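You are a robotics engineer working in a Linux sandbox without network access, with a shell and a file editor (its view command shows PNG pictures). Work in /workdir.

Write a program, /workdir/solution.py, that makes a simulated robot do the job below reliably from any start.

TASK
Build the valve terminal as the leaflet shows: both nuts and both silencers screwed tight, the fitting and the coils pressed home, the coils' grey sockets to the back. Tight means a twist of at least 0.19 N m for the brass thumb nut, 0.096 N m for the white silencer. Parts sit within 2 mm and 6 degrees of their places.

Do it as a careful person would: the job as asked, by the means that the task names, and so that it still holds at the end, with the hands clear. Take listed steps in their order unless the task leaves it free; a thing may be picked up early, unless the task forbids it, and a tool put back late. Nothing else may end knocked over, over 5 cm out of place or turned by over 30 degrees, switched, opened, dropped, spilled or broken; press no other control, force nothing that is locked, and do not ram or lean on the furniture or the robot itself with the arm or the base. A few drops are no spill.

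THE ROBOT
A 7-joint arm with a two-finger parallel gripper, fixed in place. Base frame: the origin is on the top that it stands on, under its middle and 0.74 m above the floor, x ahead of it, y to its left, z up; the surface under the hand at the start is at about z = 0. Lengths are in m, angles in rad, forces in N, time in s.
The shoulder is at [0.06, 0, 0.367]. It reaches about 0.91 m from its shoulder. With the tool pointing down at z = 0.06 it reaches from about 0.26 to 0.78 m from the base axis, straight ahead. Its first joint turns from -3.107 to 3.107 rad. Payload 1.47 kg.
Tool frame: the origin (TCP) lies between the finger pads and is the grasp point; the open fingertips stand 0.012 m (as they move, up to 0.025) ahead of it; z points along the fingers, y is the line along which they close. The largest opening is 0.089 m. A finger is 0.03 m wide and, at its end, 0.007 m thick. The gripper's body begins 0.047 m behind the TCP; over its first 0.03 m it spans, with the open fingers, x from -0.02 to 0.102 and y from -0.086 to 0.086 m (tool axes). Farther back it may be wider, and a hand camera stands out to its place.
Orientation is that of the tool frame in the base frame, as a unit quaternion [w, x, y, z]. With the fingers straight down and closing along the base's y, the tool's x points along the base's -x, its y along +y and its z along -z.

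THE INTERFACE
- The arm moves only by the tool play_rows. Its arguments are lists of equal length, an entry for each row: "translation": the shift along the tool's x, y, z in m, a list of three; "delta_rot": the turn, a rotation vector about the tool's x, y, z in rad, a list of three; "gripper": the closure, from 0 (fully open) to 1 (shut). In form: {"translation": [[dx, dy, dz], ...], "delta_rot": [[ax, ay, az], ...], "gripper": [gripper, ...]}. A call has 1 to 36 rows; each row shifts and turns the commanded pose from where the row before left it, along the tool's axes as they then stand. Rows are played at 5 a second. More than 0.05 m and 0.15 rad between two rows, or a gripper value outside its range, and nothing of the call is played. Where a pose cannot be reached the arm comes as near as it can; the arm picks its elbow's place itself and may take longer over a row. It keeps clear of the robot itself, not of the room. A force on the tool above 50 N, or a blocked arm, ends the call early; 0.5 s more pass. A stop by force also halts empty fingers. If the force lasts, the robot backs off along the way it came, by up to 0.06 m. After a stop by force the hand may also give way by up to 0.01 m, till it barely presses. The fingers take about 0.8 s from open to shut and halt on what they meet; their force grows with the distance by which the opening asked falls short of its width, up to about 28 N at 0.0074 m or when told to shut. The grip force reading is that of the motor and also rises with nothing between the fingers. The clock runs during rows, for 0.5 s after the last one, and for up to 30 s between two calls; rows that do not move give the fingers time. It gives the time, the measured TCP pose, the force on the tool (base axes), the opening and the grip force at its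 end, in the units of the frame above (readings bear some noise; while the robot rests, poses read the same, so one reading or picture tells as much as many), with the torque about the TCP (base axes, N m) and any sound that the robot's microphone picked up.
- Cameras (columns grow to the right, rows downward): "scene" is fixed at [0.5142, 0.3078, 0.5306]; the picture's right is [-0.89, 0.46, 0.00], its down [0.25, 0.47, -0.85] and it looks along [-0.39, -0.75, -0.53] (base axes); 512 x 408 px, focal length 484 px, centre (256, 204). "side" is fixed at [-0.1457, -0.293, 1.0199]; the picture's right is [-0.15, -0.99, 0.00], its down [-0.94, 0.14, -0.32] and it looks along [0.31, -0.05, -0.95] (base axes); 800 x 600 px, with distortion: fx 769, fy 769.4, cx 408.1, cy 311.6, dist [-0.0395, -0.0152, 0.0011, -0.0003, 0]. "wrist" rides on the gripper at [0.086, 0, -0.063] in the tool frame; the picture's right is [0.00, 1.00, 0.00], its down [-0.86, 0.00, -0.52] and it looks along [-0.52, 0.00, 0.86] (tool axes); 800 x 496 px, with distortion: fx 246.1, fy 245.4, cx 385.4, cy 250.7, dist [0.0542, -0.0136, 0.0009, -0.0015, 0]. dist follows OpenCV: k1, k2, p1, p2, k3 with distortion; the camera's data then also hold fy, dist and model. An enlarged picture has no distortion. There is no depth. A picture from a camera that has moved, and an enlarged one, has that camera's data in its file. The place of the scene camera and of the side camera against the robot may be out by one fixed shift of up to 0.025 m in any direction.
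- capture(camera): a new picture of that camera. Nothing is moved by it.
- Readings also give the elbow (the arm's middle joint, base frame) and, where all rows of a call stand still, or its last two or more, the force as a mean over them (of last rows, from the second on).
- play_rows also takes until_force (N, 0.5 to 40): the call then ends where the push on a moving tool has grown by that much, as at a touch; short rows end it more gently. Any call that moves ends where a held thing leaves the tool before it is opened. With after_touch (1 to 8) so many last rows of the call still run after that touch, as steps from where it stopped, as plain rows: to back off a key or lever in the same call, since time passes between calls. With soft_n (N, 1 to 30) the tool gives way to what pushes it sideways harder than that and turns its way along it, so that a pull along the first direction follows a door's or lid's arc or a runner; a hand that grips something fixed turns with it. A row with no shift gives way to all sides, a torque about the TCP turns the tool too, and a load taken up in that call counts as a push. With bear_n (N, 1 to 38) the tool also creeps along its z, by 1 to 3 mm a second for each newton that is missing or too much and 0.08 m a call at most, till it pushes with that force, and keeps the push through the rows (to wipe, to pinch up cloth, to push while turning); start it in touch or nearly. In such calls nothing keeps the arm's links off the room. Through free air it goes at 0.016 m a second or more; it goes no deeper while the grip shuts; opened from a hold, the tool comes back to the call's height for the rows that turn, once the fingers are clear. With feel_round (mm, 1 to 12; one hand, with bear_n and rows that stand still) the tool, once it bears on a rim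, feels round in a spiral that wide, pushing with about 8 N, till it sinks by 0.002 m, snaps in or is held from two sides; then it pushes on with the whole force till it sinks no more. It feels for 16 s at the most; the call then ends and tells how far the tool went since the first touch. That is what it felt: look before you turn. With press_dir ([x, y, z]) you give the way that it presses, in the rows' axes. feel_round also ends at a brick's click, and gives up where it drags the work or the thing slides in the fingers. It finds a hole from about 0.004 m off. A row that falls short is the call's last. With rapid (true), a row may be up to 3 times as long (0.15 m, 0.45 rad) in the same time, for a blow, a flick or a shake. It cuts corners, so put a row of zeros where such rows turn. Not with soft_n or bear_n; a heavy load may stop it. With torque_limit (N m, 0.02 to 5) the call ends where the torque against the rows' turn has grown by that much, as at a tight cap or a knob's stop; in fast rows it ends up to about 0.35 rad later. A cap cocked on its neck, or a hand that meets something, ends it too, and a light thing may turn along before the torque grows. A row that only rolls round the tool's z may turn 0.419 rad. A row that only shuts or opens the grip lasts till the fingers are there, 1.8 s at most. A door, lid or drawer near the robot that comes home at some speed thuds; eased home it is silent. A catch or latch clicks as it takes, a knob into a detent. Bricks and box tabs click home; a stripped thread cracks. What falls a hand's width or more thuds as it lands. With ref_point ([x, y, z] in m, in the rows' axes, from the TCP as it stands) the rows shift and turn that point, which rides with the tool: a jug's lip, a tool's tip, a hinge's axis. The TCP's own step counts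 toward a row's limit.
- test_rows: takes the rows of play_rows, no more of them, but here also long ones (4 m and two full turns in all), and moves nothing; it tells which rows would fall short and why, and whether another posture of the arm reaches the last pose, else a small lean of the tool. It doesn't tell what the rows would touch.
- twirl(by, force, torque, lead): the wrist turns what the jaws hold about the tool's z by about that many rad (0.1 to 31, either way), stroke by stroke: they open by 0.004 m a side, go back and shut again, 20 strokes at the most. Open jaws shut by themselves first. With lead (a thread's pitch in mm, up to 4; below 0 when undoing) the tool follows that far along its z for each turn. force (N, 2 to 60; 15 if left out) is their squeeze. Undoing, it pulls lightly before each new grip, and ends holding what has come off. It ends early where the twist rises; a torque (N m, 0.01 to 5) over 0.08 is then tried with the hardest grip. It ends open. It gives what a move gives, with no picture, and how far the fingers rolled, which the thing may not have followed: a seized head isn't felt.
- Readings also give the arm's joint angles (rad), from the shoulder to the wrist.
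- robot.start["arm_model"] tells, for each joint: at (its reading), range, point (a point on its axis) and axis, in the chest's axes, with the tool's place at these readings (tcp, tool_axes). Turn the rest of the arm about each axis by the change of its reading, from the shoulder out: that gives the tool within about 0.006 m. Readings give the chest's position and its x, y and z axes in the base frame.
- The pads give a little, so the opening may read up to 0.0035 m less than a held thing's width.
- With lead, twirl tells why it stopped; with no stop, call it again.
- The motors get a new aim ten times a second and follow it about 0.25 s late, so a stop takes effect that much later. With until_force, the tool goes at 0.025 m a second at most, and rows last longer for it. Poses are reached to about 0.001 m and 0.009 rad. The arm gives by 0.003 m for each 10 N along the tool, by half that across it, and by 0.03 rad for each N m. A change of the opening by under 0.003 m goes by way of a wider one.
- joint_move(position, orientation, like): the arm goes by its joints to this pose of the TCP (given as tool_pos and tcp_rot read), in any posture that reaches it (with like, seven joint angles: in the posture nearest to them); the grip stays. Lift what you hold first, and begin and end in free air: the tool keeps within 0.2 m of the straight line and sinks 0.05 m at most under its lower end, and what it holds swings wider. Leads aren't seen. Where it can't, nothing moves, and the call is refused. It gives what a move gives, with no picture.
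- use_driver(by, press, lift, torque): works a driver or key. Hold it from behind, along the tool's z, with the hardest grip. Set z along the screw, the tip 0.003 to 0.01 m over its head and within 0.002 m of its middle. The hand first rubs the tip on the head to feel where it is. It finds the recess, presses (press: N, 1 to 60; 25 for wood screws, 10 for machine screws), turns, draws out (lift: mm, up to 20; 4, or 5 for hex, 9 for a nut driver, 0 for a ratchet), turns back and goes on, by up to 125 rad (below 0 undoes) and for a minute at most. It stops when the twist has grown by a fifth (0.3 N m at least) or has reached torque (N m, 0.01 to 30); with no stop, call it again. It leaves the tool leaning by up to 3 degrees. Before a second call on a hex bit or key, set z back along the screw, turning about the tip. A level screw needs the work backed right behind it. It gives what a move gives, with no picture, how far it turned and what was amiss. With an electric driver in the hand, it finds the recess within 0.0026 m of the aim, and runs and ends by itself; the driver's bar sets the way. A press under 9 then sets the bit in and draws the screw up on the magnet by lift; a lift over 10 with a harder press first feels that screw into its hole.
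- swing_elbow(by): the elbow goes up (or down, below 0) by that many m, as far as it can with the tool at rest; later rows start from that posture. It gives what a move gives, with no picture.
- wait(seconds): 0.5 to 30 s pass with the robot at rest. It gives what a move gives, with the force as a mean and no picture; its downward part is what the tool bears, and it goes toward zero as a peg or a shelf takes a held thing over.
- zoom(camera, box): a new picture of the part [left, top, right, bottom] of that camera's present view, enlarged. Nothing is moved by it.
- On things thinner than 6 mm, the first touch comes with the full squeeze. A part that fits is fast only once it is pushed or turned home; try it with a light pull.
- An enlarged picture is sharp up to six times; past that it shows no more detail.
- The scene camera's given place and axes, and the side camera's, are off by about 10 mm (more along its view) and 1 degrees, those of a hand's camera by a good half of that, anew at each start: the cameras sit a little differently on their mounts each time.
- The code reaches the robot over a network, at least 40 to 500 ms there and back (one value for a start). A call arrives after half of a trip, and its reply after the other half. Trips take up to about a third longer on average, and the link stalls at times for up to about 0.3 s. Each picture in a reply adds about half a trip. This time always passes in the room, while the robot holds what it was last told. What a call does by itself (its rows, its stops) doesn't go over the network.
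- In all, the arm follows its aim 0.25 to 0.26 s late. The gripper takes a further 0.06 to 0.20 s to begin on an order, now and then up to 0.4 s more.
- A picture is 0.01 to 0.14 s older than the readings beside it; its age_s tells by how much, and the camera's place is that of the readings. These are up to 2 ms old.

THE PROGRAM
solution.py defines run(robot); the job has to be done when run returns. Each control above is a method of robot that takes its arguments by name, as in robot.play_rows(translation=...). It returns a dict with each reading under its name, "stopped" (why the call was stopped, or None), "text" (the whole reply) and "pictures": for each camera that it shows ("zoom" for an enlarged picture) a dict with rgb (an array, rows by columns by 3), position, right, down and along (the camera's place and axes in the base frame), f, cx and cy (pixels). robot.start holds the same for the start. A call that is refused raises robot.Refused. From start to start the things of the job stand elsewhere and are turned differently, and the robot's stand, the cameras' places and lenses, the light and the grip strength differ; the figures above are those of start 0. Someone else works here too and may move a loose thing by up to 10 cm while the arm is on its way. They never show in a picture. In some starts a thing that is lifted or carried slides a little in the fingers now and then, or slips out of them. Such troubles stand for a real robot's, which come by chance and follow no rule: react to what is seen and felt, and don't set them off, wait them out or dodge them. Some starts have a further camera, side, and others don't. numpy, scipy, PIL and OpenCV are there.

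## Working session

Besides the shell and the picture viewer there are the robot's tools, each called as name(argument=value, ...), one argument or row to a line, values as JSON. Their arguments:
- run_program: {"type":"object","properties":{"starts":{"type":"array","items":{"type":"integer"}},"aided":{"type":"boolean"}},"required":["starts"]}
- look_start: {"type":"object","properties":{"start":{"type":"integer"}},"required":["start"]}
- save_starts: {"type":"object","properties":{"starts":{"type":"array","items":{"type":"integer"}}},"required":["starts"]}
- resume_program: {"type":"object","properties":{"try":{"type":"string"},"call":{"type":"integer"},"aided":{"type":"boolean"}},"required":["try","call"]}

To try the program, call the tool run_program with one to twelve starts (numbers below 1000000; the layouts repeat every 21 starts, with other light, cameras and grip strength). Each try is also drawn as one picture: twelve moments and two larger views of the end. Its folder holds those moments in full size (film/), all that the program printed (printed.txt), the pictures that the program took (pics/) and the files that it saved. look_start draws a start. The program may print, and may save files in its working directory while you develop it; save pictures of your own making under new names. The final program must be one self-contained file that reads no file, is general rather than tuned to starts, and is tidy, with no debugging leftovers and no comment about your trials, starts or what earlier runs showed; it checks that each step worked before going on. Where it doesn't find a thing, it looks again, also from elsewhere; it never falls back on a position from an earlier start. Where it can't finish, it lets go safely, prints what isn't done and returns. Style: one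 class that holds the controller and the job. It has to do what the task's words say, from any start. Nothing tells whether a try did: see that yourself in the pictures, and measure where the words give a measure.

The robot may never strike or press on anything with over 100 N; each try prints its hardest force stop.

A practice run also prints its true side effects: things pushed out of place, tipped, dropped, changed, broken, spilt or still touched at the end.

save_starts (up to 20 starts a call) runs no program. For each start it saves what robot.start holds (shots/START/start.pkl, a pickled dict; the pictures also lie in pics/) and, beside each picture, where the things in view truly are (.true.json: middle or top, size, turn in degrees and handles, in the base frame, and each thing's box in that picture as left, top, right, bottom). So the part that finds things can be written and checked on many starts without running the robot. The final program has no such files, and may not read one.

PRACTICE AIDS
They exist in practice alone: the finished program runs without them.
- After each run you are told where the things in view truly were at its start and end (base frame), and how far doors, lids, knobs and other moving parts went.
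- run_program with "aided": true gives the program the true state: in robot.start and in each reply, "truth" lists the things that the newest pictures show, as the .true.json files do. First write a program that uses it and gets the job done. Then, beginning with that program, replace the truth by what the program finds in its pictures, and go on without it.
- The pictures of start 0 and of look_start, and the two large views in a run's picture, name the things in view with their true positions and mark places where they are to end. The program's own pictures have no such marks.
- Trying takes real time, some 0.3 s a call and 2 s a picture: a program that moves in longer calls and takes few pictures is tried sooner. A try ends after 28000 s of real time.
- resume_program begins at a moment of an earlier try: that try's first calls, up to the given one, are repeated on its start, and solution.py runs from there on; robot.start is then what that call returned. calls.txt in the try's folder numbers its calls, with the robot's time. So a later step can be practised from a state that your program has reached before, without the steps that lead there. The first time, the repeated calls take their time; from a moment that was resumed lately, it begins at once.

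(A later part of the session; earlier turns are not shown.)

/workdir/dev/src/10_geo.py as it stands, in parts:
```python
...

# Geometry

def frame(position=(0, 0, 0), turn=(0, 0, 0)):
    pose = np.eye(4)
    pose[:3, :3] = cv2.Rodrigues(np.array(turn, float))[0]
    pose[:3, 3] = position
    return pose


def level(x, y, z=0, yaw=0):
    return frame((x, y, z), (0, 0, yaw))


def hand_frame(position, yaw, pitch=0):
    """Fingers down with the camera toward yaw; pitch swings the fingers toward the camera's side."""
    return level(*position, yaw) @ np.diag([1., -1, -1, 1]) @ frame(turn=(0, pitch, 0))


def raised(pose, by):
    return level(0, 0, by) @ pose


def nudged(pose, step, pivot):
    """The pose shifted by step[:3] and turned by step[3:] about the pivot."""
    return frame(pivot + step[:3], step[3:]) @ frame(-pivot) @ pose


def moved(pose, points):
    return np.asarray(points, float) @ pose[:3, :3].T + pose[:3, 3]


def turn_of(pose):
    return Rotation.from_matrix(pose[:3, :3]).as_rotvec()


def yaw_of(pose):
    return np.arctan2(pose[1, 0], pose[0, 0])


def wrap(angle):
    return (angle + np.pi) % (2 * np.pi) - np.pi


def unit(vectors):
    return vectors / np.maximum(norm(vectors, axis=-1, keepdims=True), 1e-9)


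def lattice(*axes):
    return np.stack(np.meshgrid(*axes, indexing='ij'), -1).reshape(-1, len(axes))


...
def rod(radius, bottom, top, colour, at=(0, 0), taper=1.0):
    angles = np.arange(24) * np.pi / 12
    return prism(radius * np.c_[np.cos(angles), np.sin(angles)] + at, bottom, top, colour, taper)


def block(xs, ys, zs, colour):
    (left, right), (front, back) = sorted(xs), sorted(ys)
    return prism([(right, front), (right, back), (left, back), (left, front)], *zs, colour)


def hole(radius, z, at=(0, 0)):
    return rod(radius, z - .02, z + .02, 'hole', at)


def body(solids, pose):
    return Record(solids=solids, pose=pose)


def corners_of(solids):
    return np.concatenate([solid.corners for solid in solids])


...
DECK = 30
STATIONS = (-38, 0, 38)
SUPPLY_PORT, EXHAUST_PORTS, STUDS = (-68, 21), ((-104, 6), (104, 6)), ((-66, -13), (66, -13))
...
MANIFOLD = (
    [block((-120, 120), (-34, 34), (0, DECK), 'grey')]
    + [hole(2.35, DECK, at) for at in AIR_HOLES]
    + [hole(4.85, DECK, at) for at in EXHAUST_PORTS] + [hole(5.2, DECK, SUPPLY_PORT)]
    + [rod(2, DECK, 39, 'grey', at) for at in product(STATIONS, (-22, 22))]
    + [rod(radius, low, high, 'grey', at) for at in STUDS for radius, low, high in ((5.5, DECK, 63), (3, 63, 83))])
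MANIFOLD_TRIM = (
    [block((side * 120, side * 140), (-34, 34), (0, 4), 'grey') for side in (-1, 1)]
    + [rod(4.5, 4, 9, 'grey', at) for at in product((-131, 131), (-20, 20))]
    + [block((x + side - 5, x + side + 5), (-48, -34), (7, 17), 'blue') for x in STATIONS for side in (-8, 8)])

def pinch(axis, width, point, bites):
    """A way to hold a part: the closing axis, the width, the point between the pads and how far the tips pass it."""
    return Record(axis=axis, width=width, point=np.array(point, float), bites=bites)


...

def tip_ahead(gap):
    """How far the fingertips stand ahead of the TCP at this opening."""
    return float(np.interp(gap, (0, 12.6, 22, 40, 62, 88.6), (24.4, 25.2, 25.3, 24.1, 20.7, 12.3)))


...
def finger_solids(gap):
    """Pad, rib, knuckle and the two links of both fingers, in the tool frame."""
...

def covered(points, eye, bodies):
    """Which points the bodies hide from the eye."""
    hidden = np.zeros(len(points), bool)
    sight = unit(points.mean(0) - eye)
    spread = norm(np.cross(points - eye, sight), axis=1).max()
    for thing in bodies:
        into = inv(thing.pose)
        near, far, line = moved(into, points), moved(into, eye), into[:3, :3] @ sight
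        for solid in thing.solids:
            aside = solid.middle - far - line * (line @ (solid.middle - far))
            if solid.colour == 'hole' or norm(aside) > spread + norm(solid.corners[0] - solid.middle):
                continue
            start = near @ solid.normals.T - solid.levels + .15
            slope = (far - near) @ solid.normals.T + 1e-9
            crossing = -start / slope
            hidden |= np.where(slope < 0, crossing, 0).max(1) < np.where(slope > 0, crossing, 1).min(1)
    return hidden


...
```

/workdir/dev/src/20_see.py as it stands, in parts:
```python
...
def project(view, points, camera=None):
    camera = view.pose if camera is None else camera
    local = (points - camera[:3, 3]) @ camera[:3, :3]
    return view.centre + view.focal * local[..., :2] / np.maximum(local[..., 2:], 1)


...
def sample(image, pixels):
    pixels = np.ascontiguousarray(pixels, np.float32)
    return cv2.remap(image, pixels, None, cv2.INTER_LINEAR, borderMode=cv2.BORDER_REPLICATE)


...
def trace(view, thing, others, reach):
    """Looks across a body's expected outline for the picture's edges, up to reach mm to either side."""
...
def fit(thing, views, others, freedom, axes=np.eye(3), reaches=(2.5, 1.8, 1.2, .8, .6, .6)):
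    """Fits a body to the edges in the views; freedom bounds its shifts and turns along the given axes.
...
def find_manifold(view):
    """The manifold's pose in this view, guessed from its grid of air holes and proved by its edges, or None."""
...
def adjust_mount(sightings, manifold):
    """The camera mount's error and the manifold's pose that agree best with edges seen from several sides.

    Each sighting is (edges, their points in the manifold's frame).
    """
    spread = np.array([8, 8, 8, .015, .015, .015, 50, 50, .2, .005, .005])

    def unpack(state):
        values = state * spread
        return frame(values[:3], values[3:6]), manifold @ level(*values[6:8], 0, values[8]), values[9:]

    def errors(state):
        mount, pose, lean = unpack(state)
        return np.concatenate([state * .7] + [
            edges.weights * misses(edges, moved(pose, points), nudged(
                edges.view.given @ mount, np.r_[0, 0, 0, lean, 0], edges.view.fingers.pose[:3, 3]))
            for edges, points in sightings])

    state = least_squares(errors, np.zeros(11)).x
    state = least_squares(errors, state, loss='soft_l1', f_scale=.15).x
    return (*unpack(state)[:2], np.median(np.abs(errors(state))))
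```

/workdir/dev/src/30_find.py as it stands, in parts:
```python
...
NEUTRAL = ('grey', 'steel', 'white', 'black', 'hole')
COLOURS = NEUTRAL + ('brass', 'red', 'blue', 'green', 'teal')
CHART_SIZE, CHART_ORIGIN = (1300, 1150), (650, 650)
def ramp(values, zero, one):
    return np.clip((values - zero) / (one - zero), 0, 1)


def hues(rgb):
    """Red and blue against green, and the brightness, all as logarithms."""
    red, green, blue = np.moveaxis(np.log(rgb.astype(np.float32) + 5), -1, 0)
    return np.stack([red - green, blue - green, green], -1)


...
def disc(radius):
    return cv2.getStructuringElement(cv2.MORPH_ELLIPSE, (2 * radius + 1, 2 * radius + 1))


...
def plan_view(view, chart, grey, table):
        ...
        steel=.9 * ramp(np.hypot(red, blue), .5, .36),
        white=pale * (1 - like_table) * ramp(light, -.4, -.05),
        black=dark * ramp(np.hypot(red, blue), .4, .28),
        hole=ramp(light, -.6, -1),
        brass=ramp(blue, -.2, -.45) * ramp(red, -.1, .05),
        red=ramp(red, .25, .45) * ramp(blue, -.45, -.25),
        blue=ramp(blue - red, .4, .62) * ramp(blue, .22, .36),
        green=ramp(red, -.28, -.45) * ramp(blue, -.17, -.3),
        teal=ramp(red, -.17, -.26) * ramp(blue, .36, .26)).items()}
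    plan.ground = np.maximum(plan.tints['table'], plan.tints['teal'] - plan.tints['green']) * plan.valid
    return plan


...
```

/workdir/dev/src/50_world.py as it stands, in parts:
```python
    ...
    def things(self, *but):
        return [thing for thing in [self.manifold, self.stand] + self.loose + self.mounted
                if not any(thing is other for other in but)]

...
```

View /workdir/tmp/a.png

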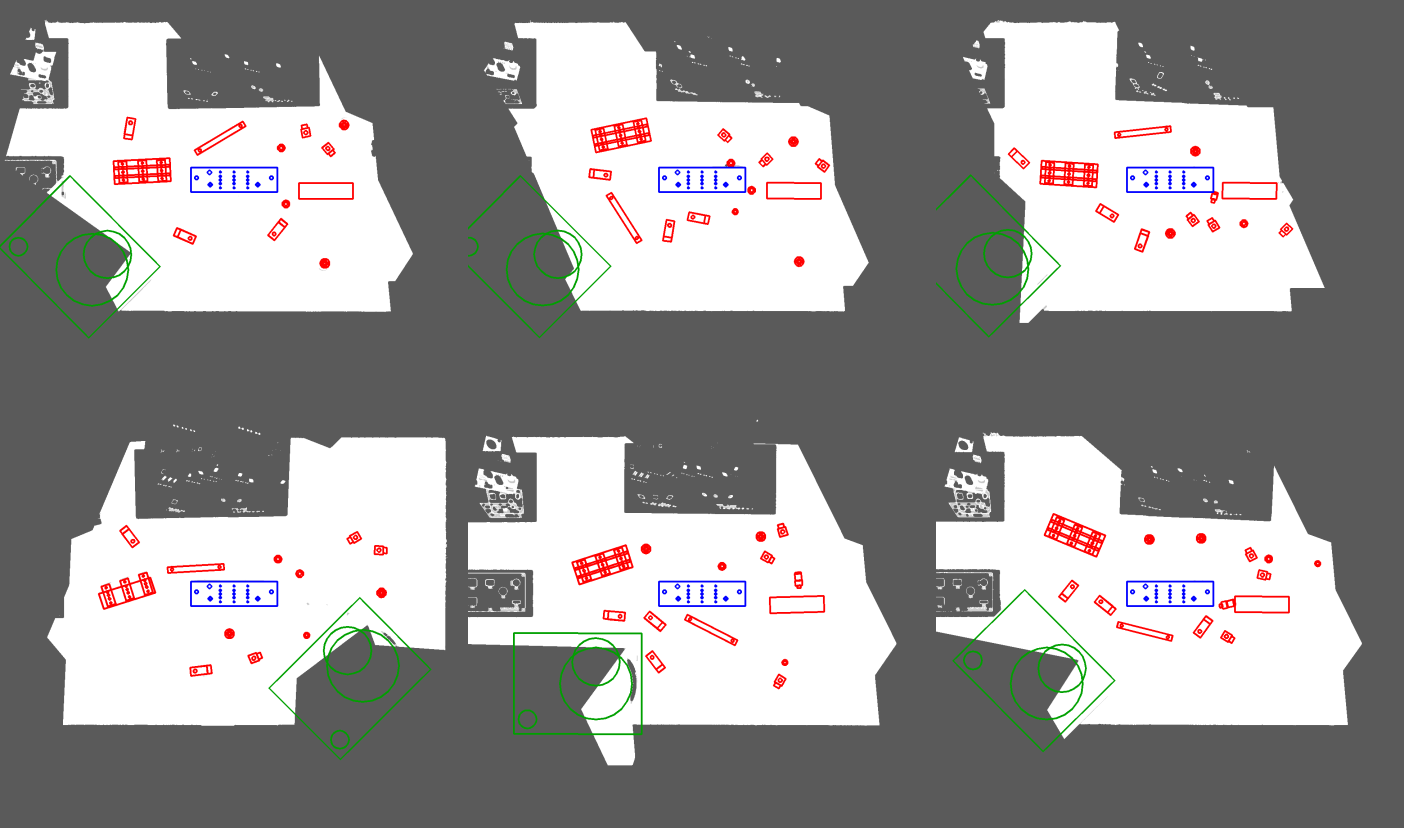

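```bash
cd /workdir; python3 - <<'E'
p='dev/src/10_geo.py'; s=open(p).read()
a=s.index("def pinch("); b=s.index("def tip_ahead")
s=s[:a]+'''def pinch(axis, width, point, bite):
    """A way to hold a part: the closing axis, the width, the point between the pads and how far the tips pass it."""
    return Record(axis=axis, width=width, point=np.array(point, float), bite=bite)


def kind(count, solids, mark, period, pinches=(), tumbles=(), entry=0, seated=0, push=8, torque=0, snaps=False):
    """A sort of part.

    mark is a telling patch (colour, size, place, leeway), period the turn after which the part looks the same (0 for
    round ones) and tumbles the other ways it can lie. Its foot meets its seat at the height entry, goes in under
    the force push and ends at the height seated, either dropped on, snapped in or screwed down with the torque.
    """
    return Record(count=count, solids=solids, mark=mark, period=np.radians(period), pinches=pinches, tumbles=tumbles,
                  entry=entry, seated=seated, push=push, torque=torque, snaps=snaps)


UPRIGHT, ON_HEAD = (0, 0, 0), (0, 180, 0)
ON_SIDE, ON_OTHER_SIDE, ON_FRONT, ON_BACK = (0, 90, 0), (0, -90, 0), (90, 0, 0), (-90, 0, 0)


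def valve(cap):
    solids = [block((-11.5, 11.5), (-29, 29), (0, 7), 'grey'), block((-11.5, 11.5), (-17.5, 29), (7, 29), 'grey'),
              block((-11.3, 11.3), (-29, -17.5), (7, 29), cap), rod(4.45, 29, 58, 'brass', (0, 16))]
    return kind(1, solids, (cap, 11, (0, -23, 22), 9), 360, [pinch(1, 58, (0, 0, 18), 6), pinch(0, 23, (0, 0, 21), 6)],
                (ON_SIDE, ON_OTHER_SIDE, ON_FRONT, ON_BACK), entry=39, seated=33)


KINDS = {
    'holder': kind(1, [block((-75, 75), (-22, 22), (0, 14), 'teal')], ('teal', 34, (0, 0, 14), 60), 180),
    'rest': kind(1, [block((-78, 78), (-32, 32), (0, 6), 'tray')]
                 + [block((-76, 76), (y - 3, y + 3), (6, 16), 'steel') for y in (-12, 12)],
                 ('tray', 46, (0, 0, 10), 55), 180),
    'plate': kind(3, [block((-11.5, 11.5), (-29, 29), (0, 3), 'green')]
                  + [hole(2.5 if abs(y) > 10 else 2.8, 3, (0, y)) for y in (-22, -10, 0, 10, 22)],
                  ('green', 22, (0, 0, 3), 20), 180,
                  [pinch(axis, width, (0, 0, 1.5), bite) for axis, width in ((1, 58), (0, 23)) for bite in (2.5, .8)],
                  entry=39, seated=DECK),
    'blue valve': valve('blue'),
    'red valve': valve('red'),
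    'yellow valve': valve('brass'),
    'nut': kind(2, [rod(7.4, 0, 9.2, 'brass'), rod(12.35, 9.2, 21, 'brass'), hole(3.5, 21), hole(3.5, 0)],
                ('brass', 18, (0, 0, 16), 8), 0, [pinch(1, 24.7, (0, 0, 15), 5)], (ON_SIDE, ON_HEAD),
                entry=83, seated=75, push=5, torque=.225),
    'fitting': kind(1, [rod(4.85, 0, 8.8, 'steel'), rod(7.5, 8.8, 24, 'steel'), rod(7.2, 24.5, 28.4, 'blue'),
                        hole(4, 28.4)], ('blue', 9, (0, 0, 27), 7), 0, [pinch(1, 15, (0, 0, 18), 5)], (ON_SIDE,),
                    entry=DECK, seated=21, push=11, snaps=True),
    'coil': kind(3, [block((-11.3, 11.3), (-11.7, 11.7), (0, 26), 'black'), hole(5, 26), hole(5, 0),
                     block((-7.9, 7.9), (11.7, 21.9), (5, 21), 'grey')], ('black', 20, (0, 0, 16), 10), 360,
                 [pinch(0, 22.6, (0, 0, 19), 5), pinch(1, 33.6, (0, 5.1, 17), 4)],
                 (ON_SIDE, ON_OTHER_SIDE, ON_FRONT, ON_HEAD), entry=91, seated=63, snaps=True),
    'silencer': kind(2, [rod(4.75, 0, 7, 'black'), rod(9.85, 7, 20.7, 'black'), rod(9, 20.7, 40, 'white'),
                         rod(9, 40, 43, 'white', taper=.83)],
                     ('white', 15, (0, 0, 36), 10), 0, [pinch(1, 19.7, (0, 0, 16), 4)], (ON_SIDE,),
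                     entry=DECK, seated=23.3, push=5, torque=.14),
    'bar': kind(1, [block((-78, 78), (-8, 8), (0, 12), 'grey'), hole(3.6, 12, (-66, 0)), hole(3.6, 12, (66, 0))],
                ('grey', 14, (0, 0, 12), 70), 180, [pinch(1, 16, (x, 0, 7), 4) for x in (0, -19, 19, -45, 45)],
                entry=83, seated=63),
}
FURNITURE = ('holder', 'rest')
PARTS = [name for name in KINDS if name not in FURNITURE]
LEAFLET = ([('fitting', SUPPLY_PORT)] + [('silencer', at) for at in EXHAUST_PORTS] + [('plate', (x, 0)) for x in STATIONS]
           + [(f'{colour} valve', (x, 0)) for colour, x in zip(('blue', 'red', 'yellow'), STATIONS)]
           + [('bar', (0, -13))] + [('nut', at) for at in STUDS] + [('coil', (x, 16)) for x in STATIONS])

STAND = [block((-140, 140), (-127, 228), (70, 100), 'black'), rod(100, 0, 70, 'black'),
         rod(66, 100, 450, 'white', (60, 0)), rod(25, 100, 900, 'black', (-100, 190))]
PALM = [block((-28, 28), (-51, 51), (-100, -46), 'black'), block((-37, 37), (-53, 51), (-175, -100), 'black'),
        block((-57, -28), (-17, 17), (-120, -79), 'black'), block((35, 80), (-12, 12), (-130, -92), 'black'),
        block((73, 102), (-15, 15), (-99, -63), 'black')]


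'''+s[b:]
s=s.replace('''def covered(''','''def skin(solids, spacing):
    """Points all over the boxes around these solids."""
    points = []
    for solid in solids:
        low, high = solid.corners.min(0), solid.corners.max(0)
        grid = lattice(*(np.linspace(a, b, int(np.ceil((b - a) / spacing)) + 1) for a, b in zip(low, high)))
        points.append(grid[((grid == low) | (grid == high)).any(1)])
    return np.concatenate(points)


PALM_POINTS = skin(PALM, 10)


@lru_cache(maxsize=None)
def finger_points(gap):
    return skin(finger_solids(gap), 4)


def covered(''')
open(p,'w').write(s)
p='dev/src/30_find.py'; s=open(p).read()
s=s.replace("'green', 'teal')","'green', 'teal', 'tray')")
s=s.replace("""        teal=ramp(red, -.17, -.26) * ramp(blue, .36, .26)).items()}
    plan.ground = np.maximum(plan.tints['table'], plan.tints['teal'] - plan.tints['green']) * plan.valid
""","""        tray=ramp(red, -.17, -.26) * ramp(blue, .36, .26)).items()}
    plan.tints['teal'] = np.maximum(plan.tints['tray'] - plan.tints['green'], 0)
    plan.ground = np.maximum(plan.tints['table'], plan.tints['teal'])
""")
open(p,'w').write(s)
E
cat > dev/src/35_grip.py <<'E'


# Ways to take hold

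UP = np.array([0., 0, 1])
PITCHES = np.radians((0, 8, -8, 16, -16, 25, -25, 33, -33, 45, 57))
LEEWAYS = ((0, 7, 3), (1.5, 4.5, 2), (4, 2.5, 1))   # cost, room between pad and part, room around the fingers


def grasps(part):
    """Every pose of the hand that has the part between its pads, with a cost that favours plain ones."""
    kind, up = KINDS[part.name], part.pose[:3, 2]
    for rank, hold in enumerate(kind.pinches):
        across = part.pose[:3, hold.axis] if kind.period else np.cross(up, UP)
        if not kind.period and abs(up[2]) > .97:
            yaws = np.arange(24) * np.pi / 12
        elif abs(across[2]) < .2:
            yaws = np.arctan2(across[1], across[0]) + np.array([-.5, .5]) * np.pi
        else:
            continue
        point = moved(part.pose, hold.point)
        for yaw, pitch, side in product(yaws, PITCHES, (0, 6, -6, 11, -11)):
            hand = hand_frame(point, yaw, pitch) @ frame((-side, 0, hold.bite - tip_ahead(hold.width)))
            cost = rank * .7 + abs(pitch) * 5 + abs(side) * .4 + abs(wrap(yaw - azimuth_of(point))) * .4
            yield cost, Record(hand=hand, hold=hold, side=side)


def gripped(part, hand, hold):
    """The part's pose in the tool frame once the pads have centred it and squared it up."""
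    pose = inv(hand) @ part.pose
    pivot, pads = moved(pose, hold.point), np.array([0., 1, 0])
    across = pose[:3, hold.axis] if KINDS[part.name].period else unit(pads - pose[:3, 2] * pose[1, 2])
    return nudged(pose, np.r_[0, -pivot[1], 0, np.cross(across * np.sign(across[1]), pads)], pivot)


def stood_up(solids, grip):
    """The hand's pose that rests a held part on the level above the origin: upright, or on its side if it
    hangs head down."""
    lean = np.arctan2(-grip[0, 2], -grip[2, 2])
    pitch = -lean if abs(lean) < np.radians(105) else np.sign(lean) * np.pi / 2 - lean
    hand = hand_frame((0, 0, 0), 0, pitch)
    corners = moved(hand @ grip, corners_of(solids))
    return frame((*-corners.mean(0)[:2], -corners[:, 2].min())) @ hand


def sag(hand, gap):
    """How far the hand reaches below the table's top."""
    return -moved(hand, np.r_[finger_points(gap), PALM_POINTS + (0, 0, 3)])[:, 2].min()
E
python3 - <<'E'
p='/workdir/dev/src/10_geo.py'; s=open(p).read()
s=s.replace('''def wrap(''','''def azimuth_of(point):
    return np.arctan2(point[1] - SHOULDER[1], point[0] - SHOULDER[0])


def from_shoulder(radius, azimuth):
    return SHOULDER + radius * np.array([np.cos(azimuth), np.sin(azimuth)])


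def wrap(''')
s=s.replace('''# Geometry
''','''# Geometry

SHOULDER = np.array([60., 0])

''')
open(p,'w').write(s)
E
cat > dev/src/40_job.py <<'E'


FULL_OPENING = 88.7
CRUISE = 345


class ValveTerminalJob:
    """Controls the arm and does the job. A step that fails raises RuntimeError and is then tried anew."""

    def __init__(self, robot):
        self.robot = robot
        self.reading = robot.start
        self.aim = self.tool()
        self.opening = FULL_OPENING
        model, chest = robot.start['arm_model'], np.array(robot.start['chest position'])
        self.joint_zero, self.joint_range = np.array(model['at']), np.array(model['range'])
        self.joint_points, self.joint_axes = (model['point'] + chest) * 1000, unit(np.array(model['axis']))
        self.tool_zero = frame((model['tcp'] + chest) * 1000, turn_of(np.array(model['tool_axes']).T))
        self.lens = robot.start['pictures']['wrist']
        self.mount = inv(self.aim) @ self.camera_of(self.lens)
        self.mount_error = np.eye(4)
        self.stand = body(STAND, np.eye(4))
        self.manifold = self.chart = self.grey = self.table = None
        self.clutter = np.ones(CHART_SIZE[::-1], bool)
        self.loose, self.mounted, self.held = [], [], None
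        self.last_seen = {}

    # Readings and kinematics

    def call(self, control, **arguments):
        self.reading = getattr(self.robot, control)(**arguments)
        self.note('>', control, self.tool()[:3, 3], self.reading['ft_force'], self.gap(), self.reading['stopped'], brief=True)
        return self.reading

    def tool(self):
        turn = Rotation.from_quat(np.roll(self.reading['tcp_rot'], -1)).as_rotvec()
        return frame(np.array(self.reading['tool_pos']) * 1000, turn)

    def joints(self):
        return np.array(self.reading['joint angles'])

    def gap(self):
        return self.reading['finger_gap'] * 1000

    def forward(self, joints):
        """The tool's pose, and a point and the axis of each joint."""
        chain, points, axes = np.eye(4), [], []
        for point, axis, angle in zip(self.joint_points, self.joint_axes, joints - self.joint_zero):
            points.append(moved(chain, point))
            axes.append(chain[:3, :3] @ axis)
            link = frame(turn=axis * angle)
            link[:3, 3] = point - link[:3, :3] @ point
            chain = chain @ link
        return chain @ self.tool_zero, np.array(points), np.array(axes)

    def posture(self, pose, like=None):
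        """Joint angles for a pose, near the given ones or with the elbow upright; None if it is out of reach."""
        azimuth = azimuth_of(pose[:3, 3])
        joints = np.array([azimuth, .2, 0, 1.9, 0, 1, wrap(azimuth - yaw_of(pose))]) if like is None else like
        low, high = self.joint_range.T + np.array([[1], [-1]]) * (.08 if like is None else 0)
        for _ in range(25):
            now, points, axes = self.forward(joints)
            error = np.r_[(pose[:3, 3] - now[:3, 3]) / 1000, turn_of(pose @ inv(now))]
            if norm(error) < 2e-4:
                return joints if low[6] <= joints[6] <= high[6] else None
            slopes = np.r_[np.cross(axes, now[:3, 3] - points).T / 1000, axes.T] * (1, 1, 0, 1, 1, 1, 1)
            step = slopes.T @ np.linalg.solve(slopes @ slopes.T + 1e-4 * np.eye(6), error)
            joints = joints + step * min(1, .4 / np.abs(step).max())
            joints = np.r_[np.clip(joints, low, high)[:6], wrap(joints[6])]
        return None

    # Moves

    def play(self, shifts, turns, **options):
        closure = float(np.clip(1 - self.opening / FULL_OPENING, 0, 1))
        return self.call('play_rows', translation=shifts, delta_rot=turns, gripper=[closure] * len(shifts), **options)

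    def stay(self, rows, **options):
        return self.play([[0, 0, 0]] * rows, [[0, 0, 0]] * rows, **options)

    def open_to(self, opening):
        self.opening = min(opening, FULL_OPENING)
        self.stay(3)

    def glide(self, place, step=40, **options):
        """Takes the tool to a place in a straight line; tells whether it got there without a stop."""
        shift = place - self.aim[:3, 3]
        count = int(np.clip(np.ceil(norm(shift) / step), 1, 36))
        row = self.aim[:3, :3].T @ shift / count / 1000
        stopped = self.play([row.tolist()] * count, [[0, 0, 0]] * count, **options)['stopped']
        if stopped:
            shift = unit(shift) * (unit(shift) @ (self.tool() - self.aim)[:3, 3])
        self.aim = frame(shift) @ self.aim
        self.check_hold()
        return not stopped

    def rise(self, by, **options):
        return self.glide(self.aim[:3, 3] + by * UP, **options)

    def jump(self, pose, joints):
        """Goes by the joints; tells whether it got there."""
        orientation = np.roll(Rotation.from_matrix(pose[:3, :3]).as_quat(), 1)
        try:
            reply = self.call('joint_move', position=(pose[:3, 3] / 1000).tolist(),
                              orientation=orientation.tolist(), like=joints.tolist())
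        except self.robot.Refused as refusal:
            self.note('refused', pose[:3, 3], joints, str(refusal)[:150])
            return False
        self.aim = self.tool() if reply['stopped'] else pose
        self.check_hold()
        if reply['stopped']:
            raise RuntimeError('the arm was stopped on its way')
        return True

    def settle(self, pose):
        """Goes to a pose close by, and asks for it again until it is reached finely."""
        for _ in range(4):
            if not self.jump(pose, self.joints()):
                raise RuntimeError('a pose was out of reach')
            if norm((self.tool() - pose)[:2, 3]) < .3:
                break

    def check_hold(self):
        if self.held and self.gap() < self.held.gap - 4:
            name, self.held = self.held.name, None
            self.last_seen[name] = self.tool()[:2, 3]
            raise RuntimeError(f'the {name} slipped out of the fingers')

    # Room for the arm

    def relief(self, *but):
        """The heights over the chart, as a function of the margin by which everything is widened.

        What the camera could not name counts as 60 mm high, and as a leaflet's slope toward the back.
        The chart's rim is taken for a wall.
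        """
        clutter = cv2.morphologyEx(np.uint8(self.clutter), cv2.MORPH_OPEN, disc(3))
        heights = clutter * np.float32(60)
        back = np.s_[CHART_ORIGIN[1] + 150:]
        depth = np.cumsum(clutter[back], axis=0, dtype=np.float32)
        heights[back] = np.clip(10 + 2.1 * depth, 60, 272) * (clutter[back] | (depth > 70))
        heights[CHART_ORIGIN[1] + 450:] = heights[:, CHART_ORIGIN[0] + 585:] = 2000
        for thing in self.things(*but):
            for solid in thing.solids:
                corners = moved(self.chart @ thing.pose, solid.corners)
                outline = cv2.convexHull(np.round(corners[:, :2]).astype(np.int32))
                left, top, width, height = cv2.boundingRect(outline)
                patch = heights[max(top, 0):max(top + height, 0), max(left, 0):max(left + width, 0)]
                if patch.size:
                    drawn = cv2.fillConvexPoly(np.zeros_like(patch), outline - np.maximum((left, top), 0),
                                               float(corners[:, 2].max() + 1.5))
                    np.maximum(patch, drawn, out=patch)
        return lru_cache(maxsize=None)(
            lambda margin: cv2.dilate(heights, disc(margin) if margin < 5 else np.ones((2 * margin + 1,) * 2)))

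    def depth_in(self, heights, points):
        """How far the deepest of these points lies under the relief."""
        columns, rows = np.clip(moved(self.chart, points)[:, :2] + .5, 0, np.array(CHART_SIZE) - 1).astype(int).T
        return (heights[rows, columns] - points[:, 2]).max()

    def arm_points(self, joints):
        """The tool's pose, and points on the underside of the forearm and the wrist."""
        pose, points, _ = self.forward(joints)
        spine = np.r_[np.linspace(points[3], points[5], 9)[2:], np.linspace(points[6], moved(pose, (0, 0, -190)), 3)]
        ball = unit(lattice((-1, 0, 1), (-1, 0, 1), (-1, 0))) * 52
        return pose, (spine[:, None] + ball).reshape(-1, 3)

    def shortfall(self, relief, joints):
        """How much higher the arm, the hand and what it holds would have to be to pass over everything."""
        pose, arm = self.arm_points(joints)
        carried = [finger_points(round(self.gap()))[::5], PALM_POINTS]
        if self.held:
            carried.append(moved(self.held.grip, skin(self.held.solids, 10)))
        return self.depth_in(relief(15), np.r_[arm, moved(pose, np.concatenate(carried))]) + 14

    def reachable(self, relief, pose):
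        """Whether the arm can come straight down to this pose."""
        if norm(pose[:2, 3] - SHOULDER) < 100:
            return False
        low = self.posture(pose)
        high = None if low is None else self.posture(raised(pose, max(0, 230 - pose[2, 3])), low)
        return (high is not None and self.depth_in(relief(15), self.arm_points(low)[1]) < 0
                and self.shortfall(relief, high) < 200)

    def route(self, relief, pose, swing):
        """The lowest clear way to above a pose: the rise at the start and the joints to pass, or None.

        With swing, the way leads round the shoulder at that radius.
        """
        height = min(self.aim[2, 3], pose[2, 3])
        while height < 480:
            start, goal = (raised(end, max(0, height - end[2, 3])) for end in (self.aim, pose))
            stops = [self.posture(start, self.joints()), self.posture(goal)]
            if any(joints is None for joints in stops):
                return None
            if swing:
                stops[1:1] = [self.posture(hand_frame((*from_shoulder(swing, joints[0]), max(height, 200)), joints[0]))
                              for joints in stops]
                if any(joints is None for joints in stops):
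                    return None
            legs = [np.linspace(one, other, 2 + int(np.abs((other - one) * (30, 30, 10, 20, 8, 8, 5)).max()))
                    for one, other in zip(stops, stops[1:])]
            need = max(self.shortfall(relief, joints) for joints in np.concatenate(legs))
            if need < 0:
                passes = [np.linspace(one, other, 2 + int(abs(other[0] - one[0])))[1:]
                          for one, other in zip(stops, stops[1:])]
                return start[2, 3] - self.aim[2, 3], np.concatenate(passes), goal
            height += need + 4
        return None

    def travel(self, pose):
        """Goes up and across to above a pose, as low as is clear; tells whether it got there."""
        relief = self.relief()
        for swing in (0, 300, 215):
            route = self.route(relief, pose, swing)
            if route:
                rise, passes, goal = route
                if rise > .5 and not self.rise(rise):
                    raise RuntimeError('the hand could not rise')
                return (all(self.jump(self.forward(joints)[0], joints) for joints in passes[:-1])
                        and self.jump(goal, passes[-1]))
        self.note('no route', pose[:3, 3])
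        return False

    def lower_to(self, pose):
        if self.aim[2, 3] > pose[2, 3] + 1 and not self.glide(pose[:3, 3], step=4, until_force=6):
            raise RuntimeError('the hand met something on its way down')

    # Looking

    @staticmethod
    def camera_of(picture):
        axes = np.array([picture['right'], picture['down'], picture['along']]).T
        return frame(np.array(picture['position']) * 1000, turn_of(axes))

    def look(self, point, width):
        """An enlarged wrist picture about that many mm wide around the point."""
        local = moved(inv(self.tool() @ self.mount @ self.mount_error), point)
        lens, size = self.lens, np.array(self.lens['rgb'].shape[1::-1])
        matrix = np.array([[lens['f'], 0, lens['cx']], [0, lens.get('fy', lens['f']), lens['cy']], [0, 0, 1]])
        middle = cv2.projectPoints(local[None], np.zeros(3), np.zeros(3), matrix,
                                   np.array(lens.get('dist', np.zeros(5)), float))[0].ravel()
        half = size * np.clip(lens['f'] * width / max(local[2], 1) / size[0], 1 / 6, .9) / 2
        middle = np.clip(middle, half + 1, size - half - 1)
        picture = self.robot.zoom(camera='wrist', box=np.r_[middle - half, middle + half].tolist())['pictures']['zoom']
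        given = self.camera_of(picture)
        hand = given @ inv(self.mount)
        return Record(rgb=picture['rgb'], focal=picture['f'], centre=np.array([picture['cx'], picture['cy']]),
                      smooth=np.log(cv2.GaussianBlur(picture['rgb'].astype(np.float32), (0, 0), 1) + 20),
                      given=given, pose=given @ self.mount_error, hand=hand,
                      fingers=body(finger_solids(round(self.gap())), hand))

    def camera_over(self, spot, height, turn):
        return hand_frame((*spot, height), azimuth_of(spot) + turn, .26) @ frame(-self.mount[:3, 3])

    def overlook(self, spot, width, lowest, first_turn=0):
        """A picture of a spot on the table from as straight above, and as near to the given height, as is clear."""
        relief, refusals = self.relief(), 0
        toward = unit(self.manifold.pose[:2, 3] - spot)
        for pull, height, turn in product((0, 40, 80, 130, 200), np.arange(lowest, 440, 50),
                                          first_turn + np.array([0, 1.2, -1.2, 2.3, -2.3])):
            pose = self.camera_over(spot + pull * toward, height, turn)
            joints = self.posture(pose) if norm(pose[:2, 3] - SHOULDER) > 215 else None
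            if joints is not None and self.shortfall(relief, joints) < 0:
                if self.travel(pose):
                    self.lower_to(pose)
                    return self.look(np.r_[spot, 10], width)
                refusals += 1
                if refusals > 3:
                    break
        return None

    def locate_manifold(self):
        """Looks for the manifold from well above everything, first near and straight ahead."""
        self.rise(max(0, CRUISE + 40 - self.aim[2, 3]))
        for radius, azimuth in product((420, 330, 540), (-.3, .35, -.95, 0, -.6, .8, -1.4)):
            spot = from_shoulder(radius, azimuth)
            view = self.glance(spot, 520)
            rough = find_manifold(view) if view else None
            if rough is not None and self.calibrate(rough):
                return
        raise RuntimeError('the manifold was not found')

    def glance(self, spot, width):
        pose = self.camera_over(spot, CRUISE + 90, 0)
        joints = self.posture(pose)
        return self.look(np.r_[spot, 0], width) if joints is not None and self.jump(pose, joints) else None

    def calibrate(self, rough):
        """Views the manifold from all round, which gives its pose, its grey and the camera's true mount."""
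        view = self.glance(rough[:2, 3], 400)
        rough = find_manifold(view) if view else None
        if rough is None:
            return False
        table = np.median(hues(view.rgb[::8, ::8]).reshape(-1, 3), 0)
        sightings = []
        for turn, place in ((-2.5, (-50, 0, 190)), (-1.25, (50, -15, 135)), (0, (0, 15, 200)),
                            (1.25, (-50, -15, 135)), (2.5, (50, 0, 150))):
            place = moved(level(*rough[:2, 3], 0, yaw_of(rough)), place)
            pose = hand_frame(place, azimuth_of(place) + turn) @ frame((-25, 0, 0))
            joints = self.posture(pose)
            if joints is None or not self.jump(pose, joints):
                continue
            view = self.look(moved(rough, (0, 0, DECK)), 330)
            seen = find_manifold(view)
            if seen is not None:
                seen, support = fit(body(MANIFOLD, seen), [view], [], (5, 5, 5, .02, .02, .03))
                self.note('cal', turn, seen[:3, 3], support, view=view, pose=seen)
                deck = project(view, moved(seen, lattice(np.arange(-110, 110, 4), np.arange(-28, 28, 4), [DECK])))
                sightings.append(Record(pose=seen, edges=trace(view, body(MANIFOLD, seen), [], .6),
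                                        grey=np.median(hues(sample(view.rgb, deck[None]))[0], 0)))
        sightings = max(([one for one in sightings if norm(turn_of(inv(one.pose) @ other.pose)) < .2]
                         for other in sightings), key=len, default=[])
        if len(sightings) >= 3:
            first = sightings[0].pose
            mount_error, pose, scatter = adjust_mount(sightings, level(*first[:2, 3], 0, yaw_of(first)))
            self.note('mount', mount_error[:3, 3], turn_of(mount_error) * 1e3, pose[:2, 3], yaw_of(pose), scatter)
            if scatter < .4:
                self.mount_error, self.manifold = mount_error, body(MANIFOLD + MANIFOLD_TRIM, pose)
                self.chart = level(*CHART_ORIGIN) @ inv(pose)
                self.grey, self.table = np.median([one.grey for one in sightings], 0), table
                return True
        self.rise(CRUISE - self.aim[2, 3])
        return False
E
python3 - <<'E'
p='/workdir/dev/src/20_see.py'; s=open(p).read()
s=s.replace('''    """The camera mount's error and the manifold's pose that agree best with edges seen from several sides.

    Each sighting is (edges, their points in the manifold's frame).
    """
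''','''    """The camera mount's error, the manifold's pose that agrees best with all sightings, and their scatter."""
    traced = [(one.edges, moved(inv(one.pose), one.edges.points)) for one in sightings]
''').replace("for edges, points in sightings])","for edges, points in traced])").replace("edges.view.fingers.pose[:3, 3]","edges.view.hand[:3, 3]")
open(p,'w').write(s)
E
```

```text
(no output)
```

```bash
cd /workdir; ls runs | head -40; for r in 013 014; do cut -c1-330 runs/${r}_start7/printed.txt | head -24; done
```

```text
002_start1
003_start7
004_start7
005_start7
006_start7
007_start7
008_start7
009_start7
010_start7
011_start7
012_start7
013_start7
014_start7
015_start0
015_start7
016_start1
016_start11
016_start12
016_start14
016_start16
016_start17
016_start19
016_start3
016_start4
016_start5
clock: 509.0
tool_pos: [0.3983, -0.0631, 0.1101]
tcp_rot: [0.003, 0.667, 0.745, 0.001]
ft_force: [-0.1, -0.6, 0.5]
mean force: [0.16, 0.05, 0.14]
wrist_torque: [-0.03, 0.03, -0.03]
finger_gap: 0.0382
finger_force: 0.2
joint angles: [-0.29, 0.094, 0.099, 2.709, -0.035, 0.332, -1.838]
elbow: [0.1362, -0.0176, 0.6502]
chest position: [-0.0001, -0.0, 0.3669]
chest axes: [[1.0, 0.0, 0.0], [0.0, 1.0, 0.0], [0.0, 0.0, 1.0]]
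fingers rolled: 7.383
strokes: 7
stopped: the twist at the wrist rose to the torque asked for
[5.061, -1.222]
zero 0.01 0.0425
0.092 0.12 0.117 [-0.07, 0.83, 0.37] 0.0249 None
0.188 0.09 0.027 [0.1, -0.45, 0.48] 0.0249 None
0.297 0.11 0.043 [-0.29, 0.08, 0.67] 0.0249 None
0.391 0.13 0.1 [0.86, 0.9, 0.06] 0.0249 None
0.487 0.14 0.08 [0.23, 0.61, -0.04] 0.0249 None
0.592 0.1 0.03 [-0.03, -1.26, -0.06] 0.0249 None
0.693 0.06 0.053 [0.14, 0.45, 0.73] 0.0249 None
0.22 28 524.1 0.1101 ['fingers rolled: 0.75', 'strokes: 2', 'stopped: the twist at the wrist rose to the torque asked for']
0.25 28 542.8 0.1093 ['fingers rolled: 3.002', 'strokes: 3']
0.25 28 555.1 0.1092 ['fingers rolled: 0.035', 'strokes: 2', 'stopped: the twist at the wrist rose to the torque asked for']
0.28 28 581.0 0.1084 ['fingers rolled: 3.002', 'strokes: 3']
0.32 28 606.2 0.1076 ['fingers rolled: 2.985', 'strokes: 3']
0.36 28 631.4 0.1069 ['fingers rolled: 3.002', 'strokes: 3']
0.42 28 657.7 0.105 ['fingers rolled: 3.002', 'strokes: 3']
0.5 28 675.3 0.1051 ['fingers rolled: 3.002', 'strokes: 2']
0.25 60 719.0 0.1045 ['fingers rolled: 2.356', 'strokes: 5', 'stopped: the twist at the wrist rose to the torque asked for']
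0.25 60 745.5 0.1042 ['fingers rolled: 1.78', 'strokes: 3', 'stopped: the twist at the wrist rose to the torque asked for']
  depth [-0.1819 -0.5104  4.    ]
0.13 40 835.7 0.0608 ['fingers rolled: 17.628', 'strokes: 7']
0.13 40 859.4 0.0609 ['fingers rolled: 1.204', 'strokes: 2', 'stopped: the twist at the wrist rose to the torque asked for']
0.13 40 871.5 0.0605 ['fingers rolled: 0.0', 'strokes: 2', 'stopped: the twist at the wrist rose to the torque asked for']
0.15 40 883.6 0.0604 ['fingers rolled: 0.017', 'strokes: 2', 'stopped: the twist at the wrist rose to the torque asked for']
0.17 40 895.9 0.0601 ['fingers rolled: 0.017', 'strokes: 2', 'stopped: the twist at the wrist rose to the torque asked for']
0.2 40 908.3 0.0599 ['fingers rolled: 0.035', 'strokes: 2', 'stopped: the twist at the wrist rose to the torque asked for']
0.24 40 922.6 0.0599 ['fingers rolled: 0.332', 'strokes: 2', 'stopped: the twist at the wrist rose to the torque asked for']
0.3 40 948.4 0.0603 ['fingers rolled: 3.002', 'strokes: 3']
0.4 40 967.0 0.0617 ['fingers rolled: 3.002', 'strokes: 2']
```

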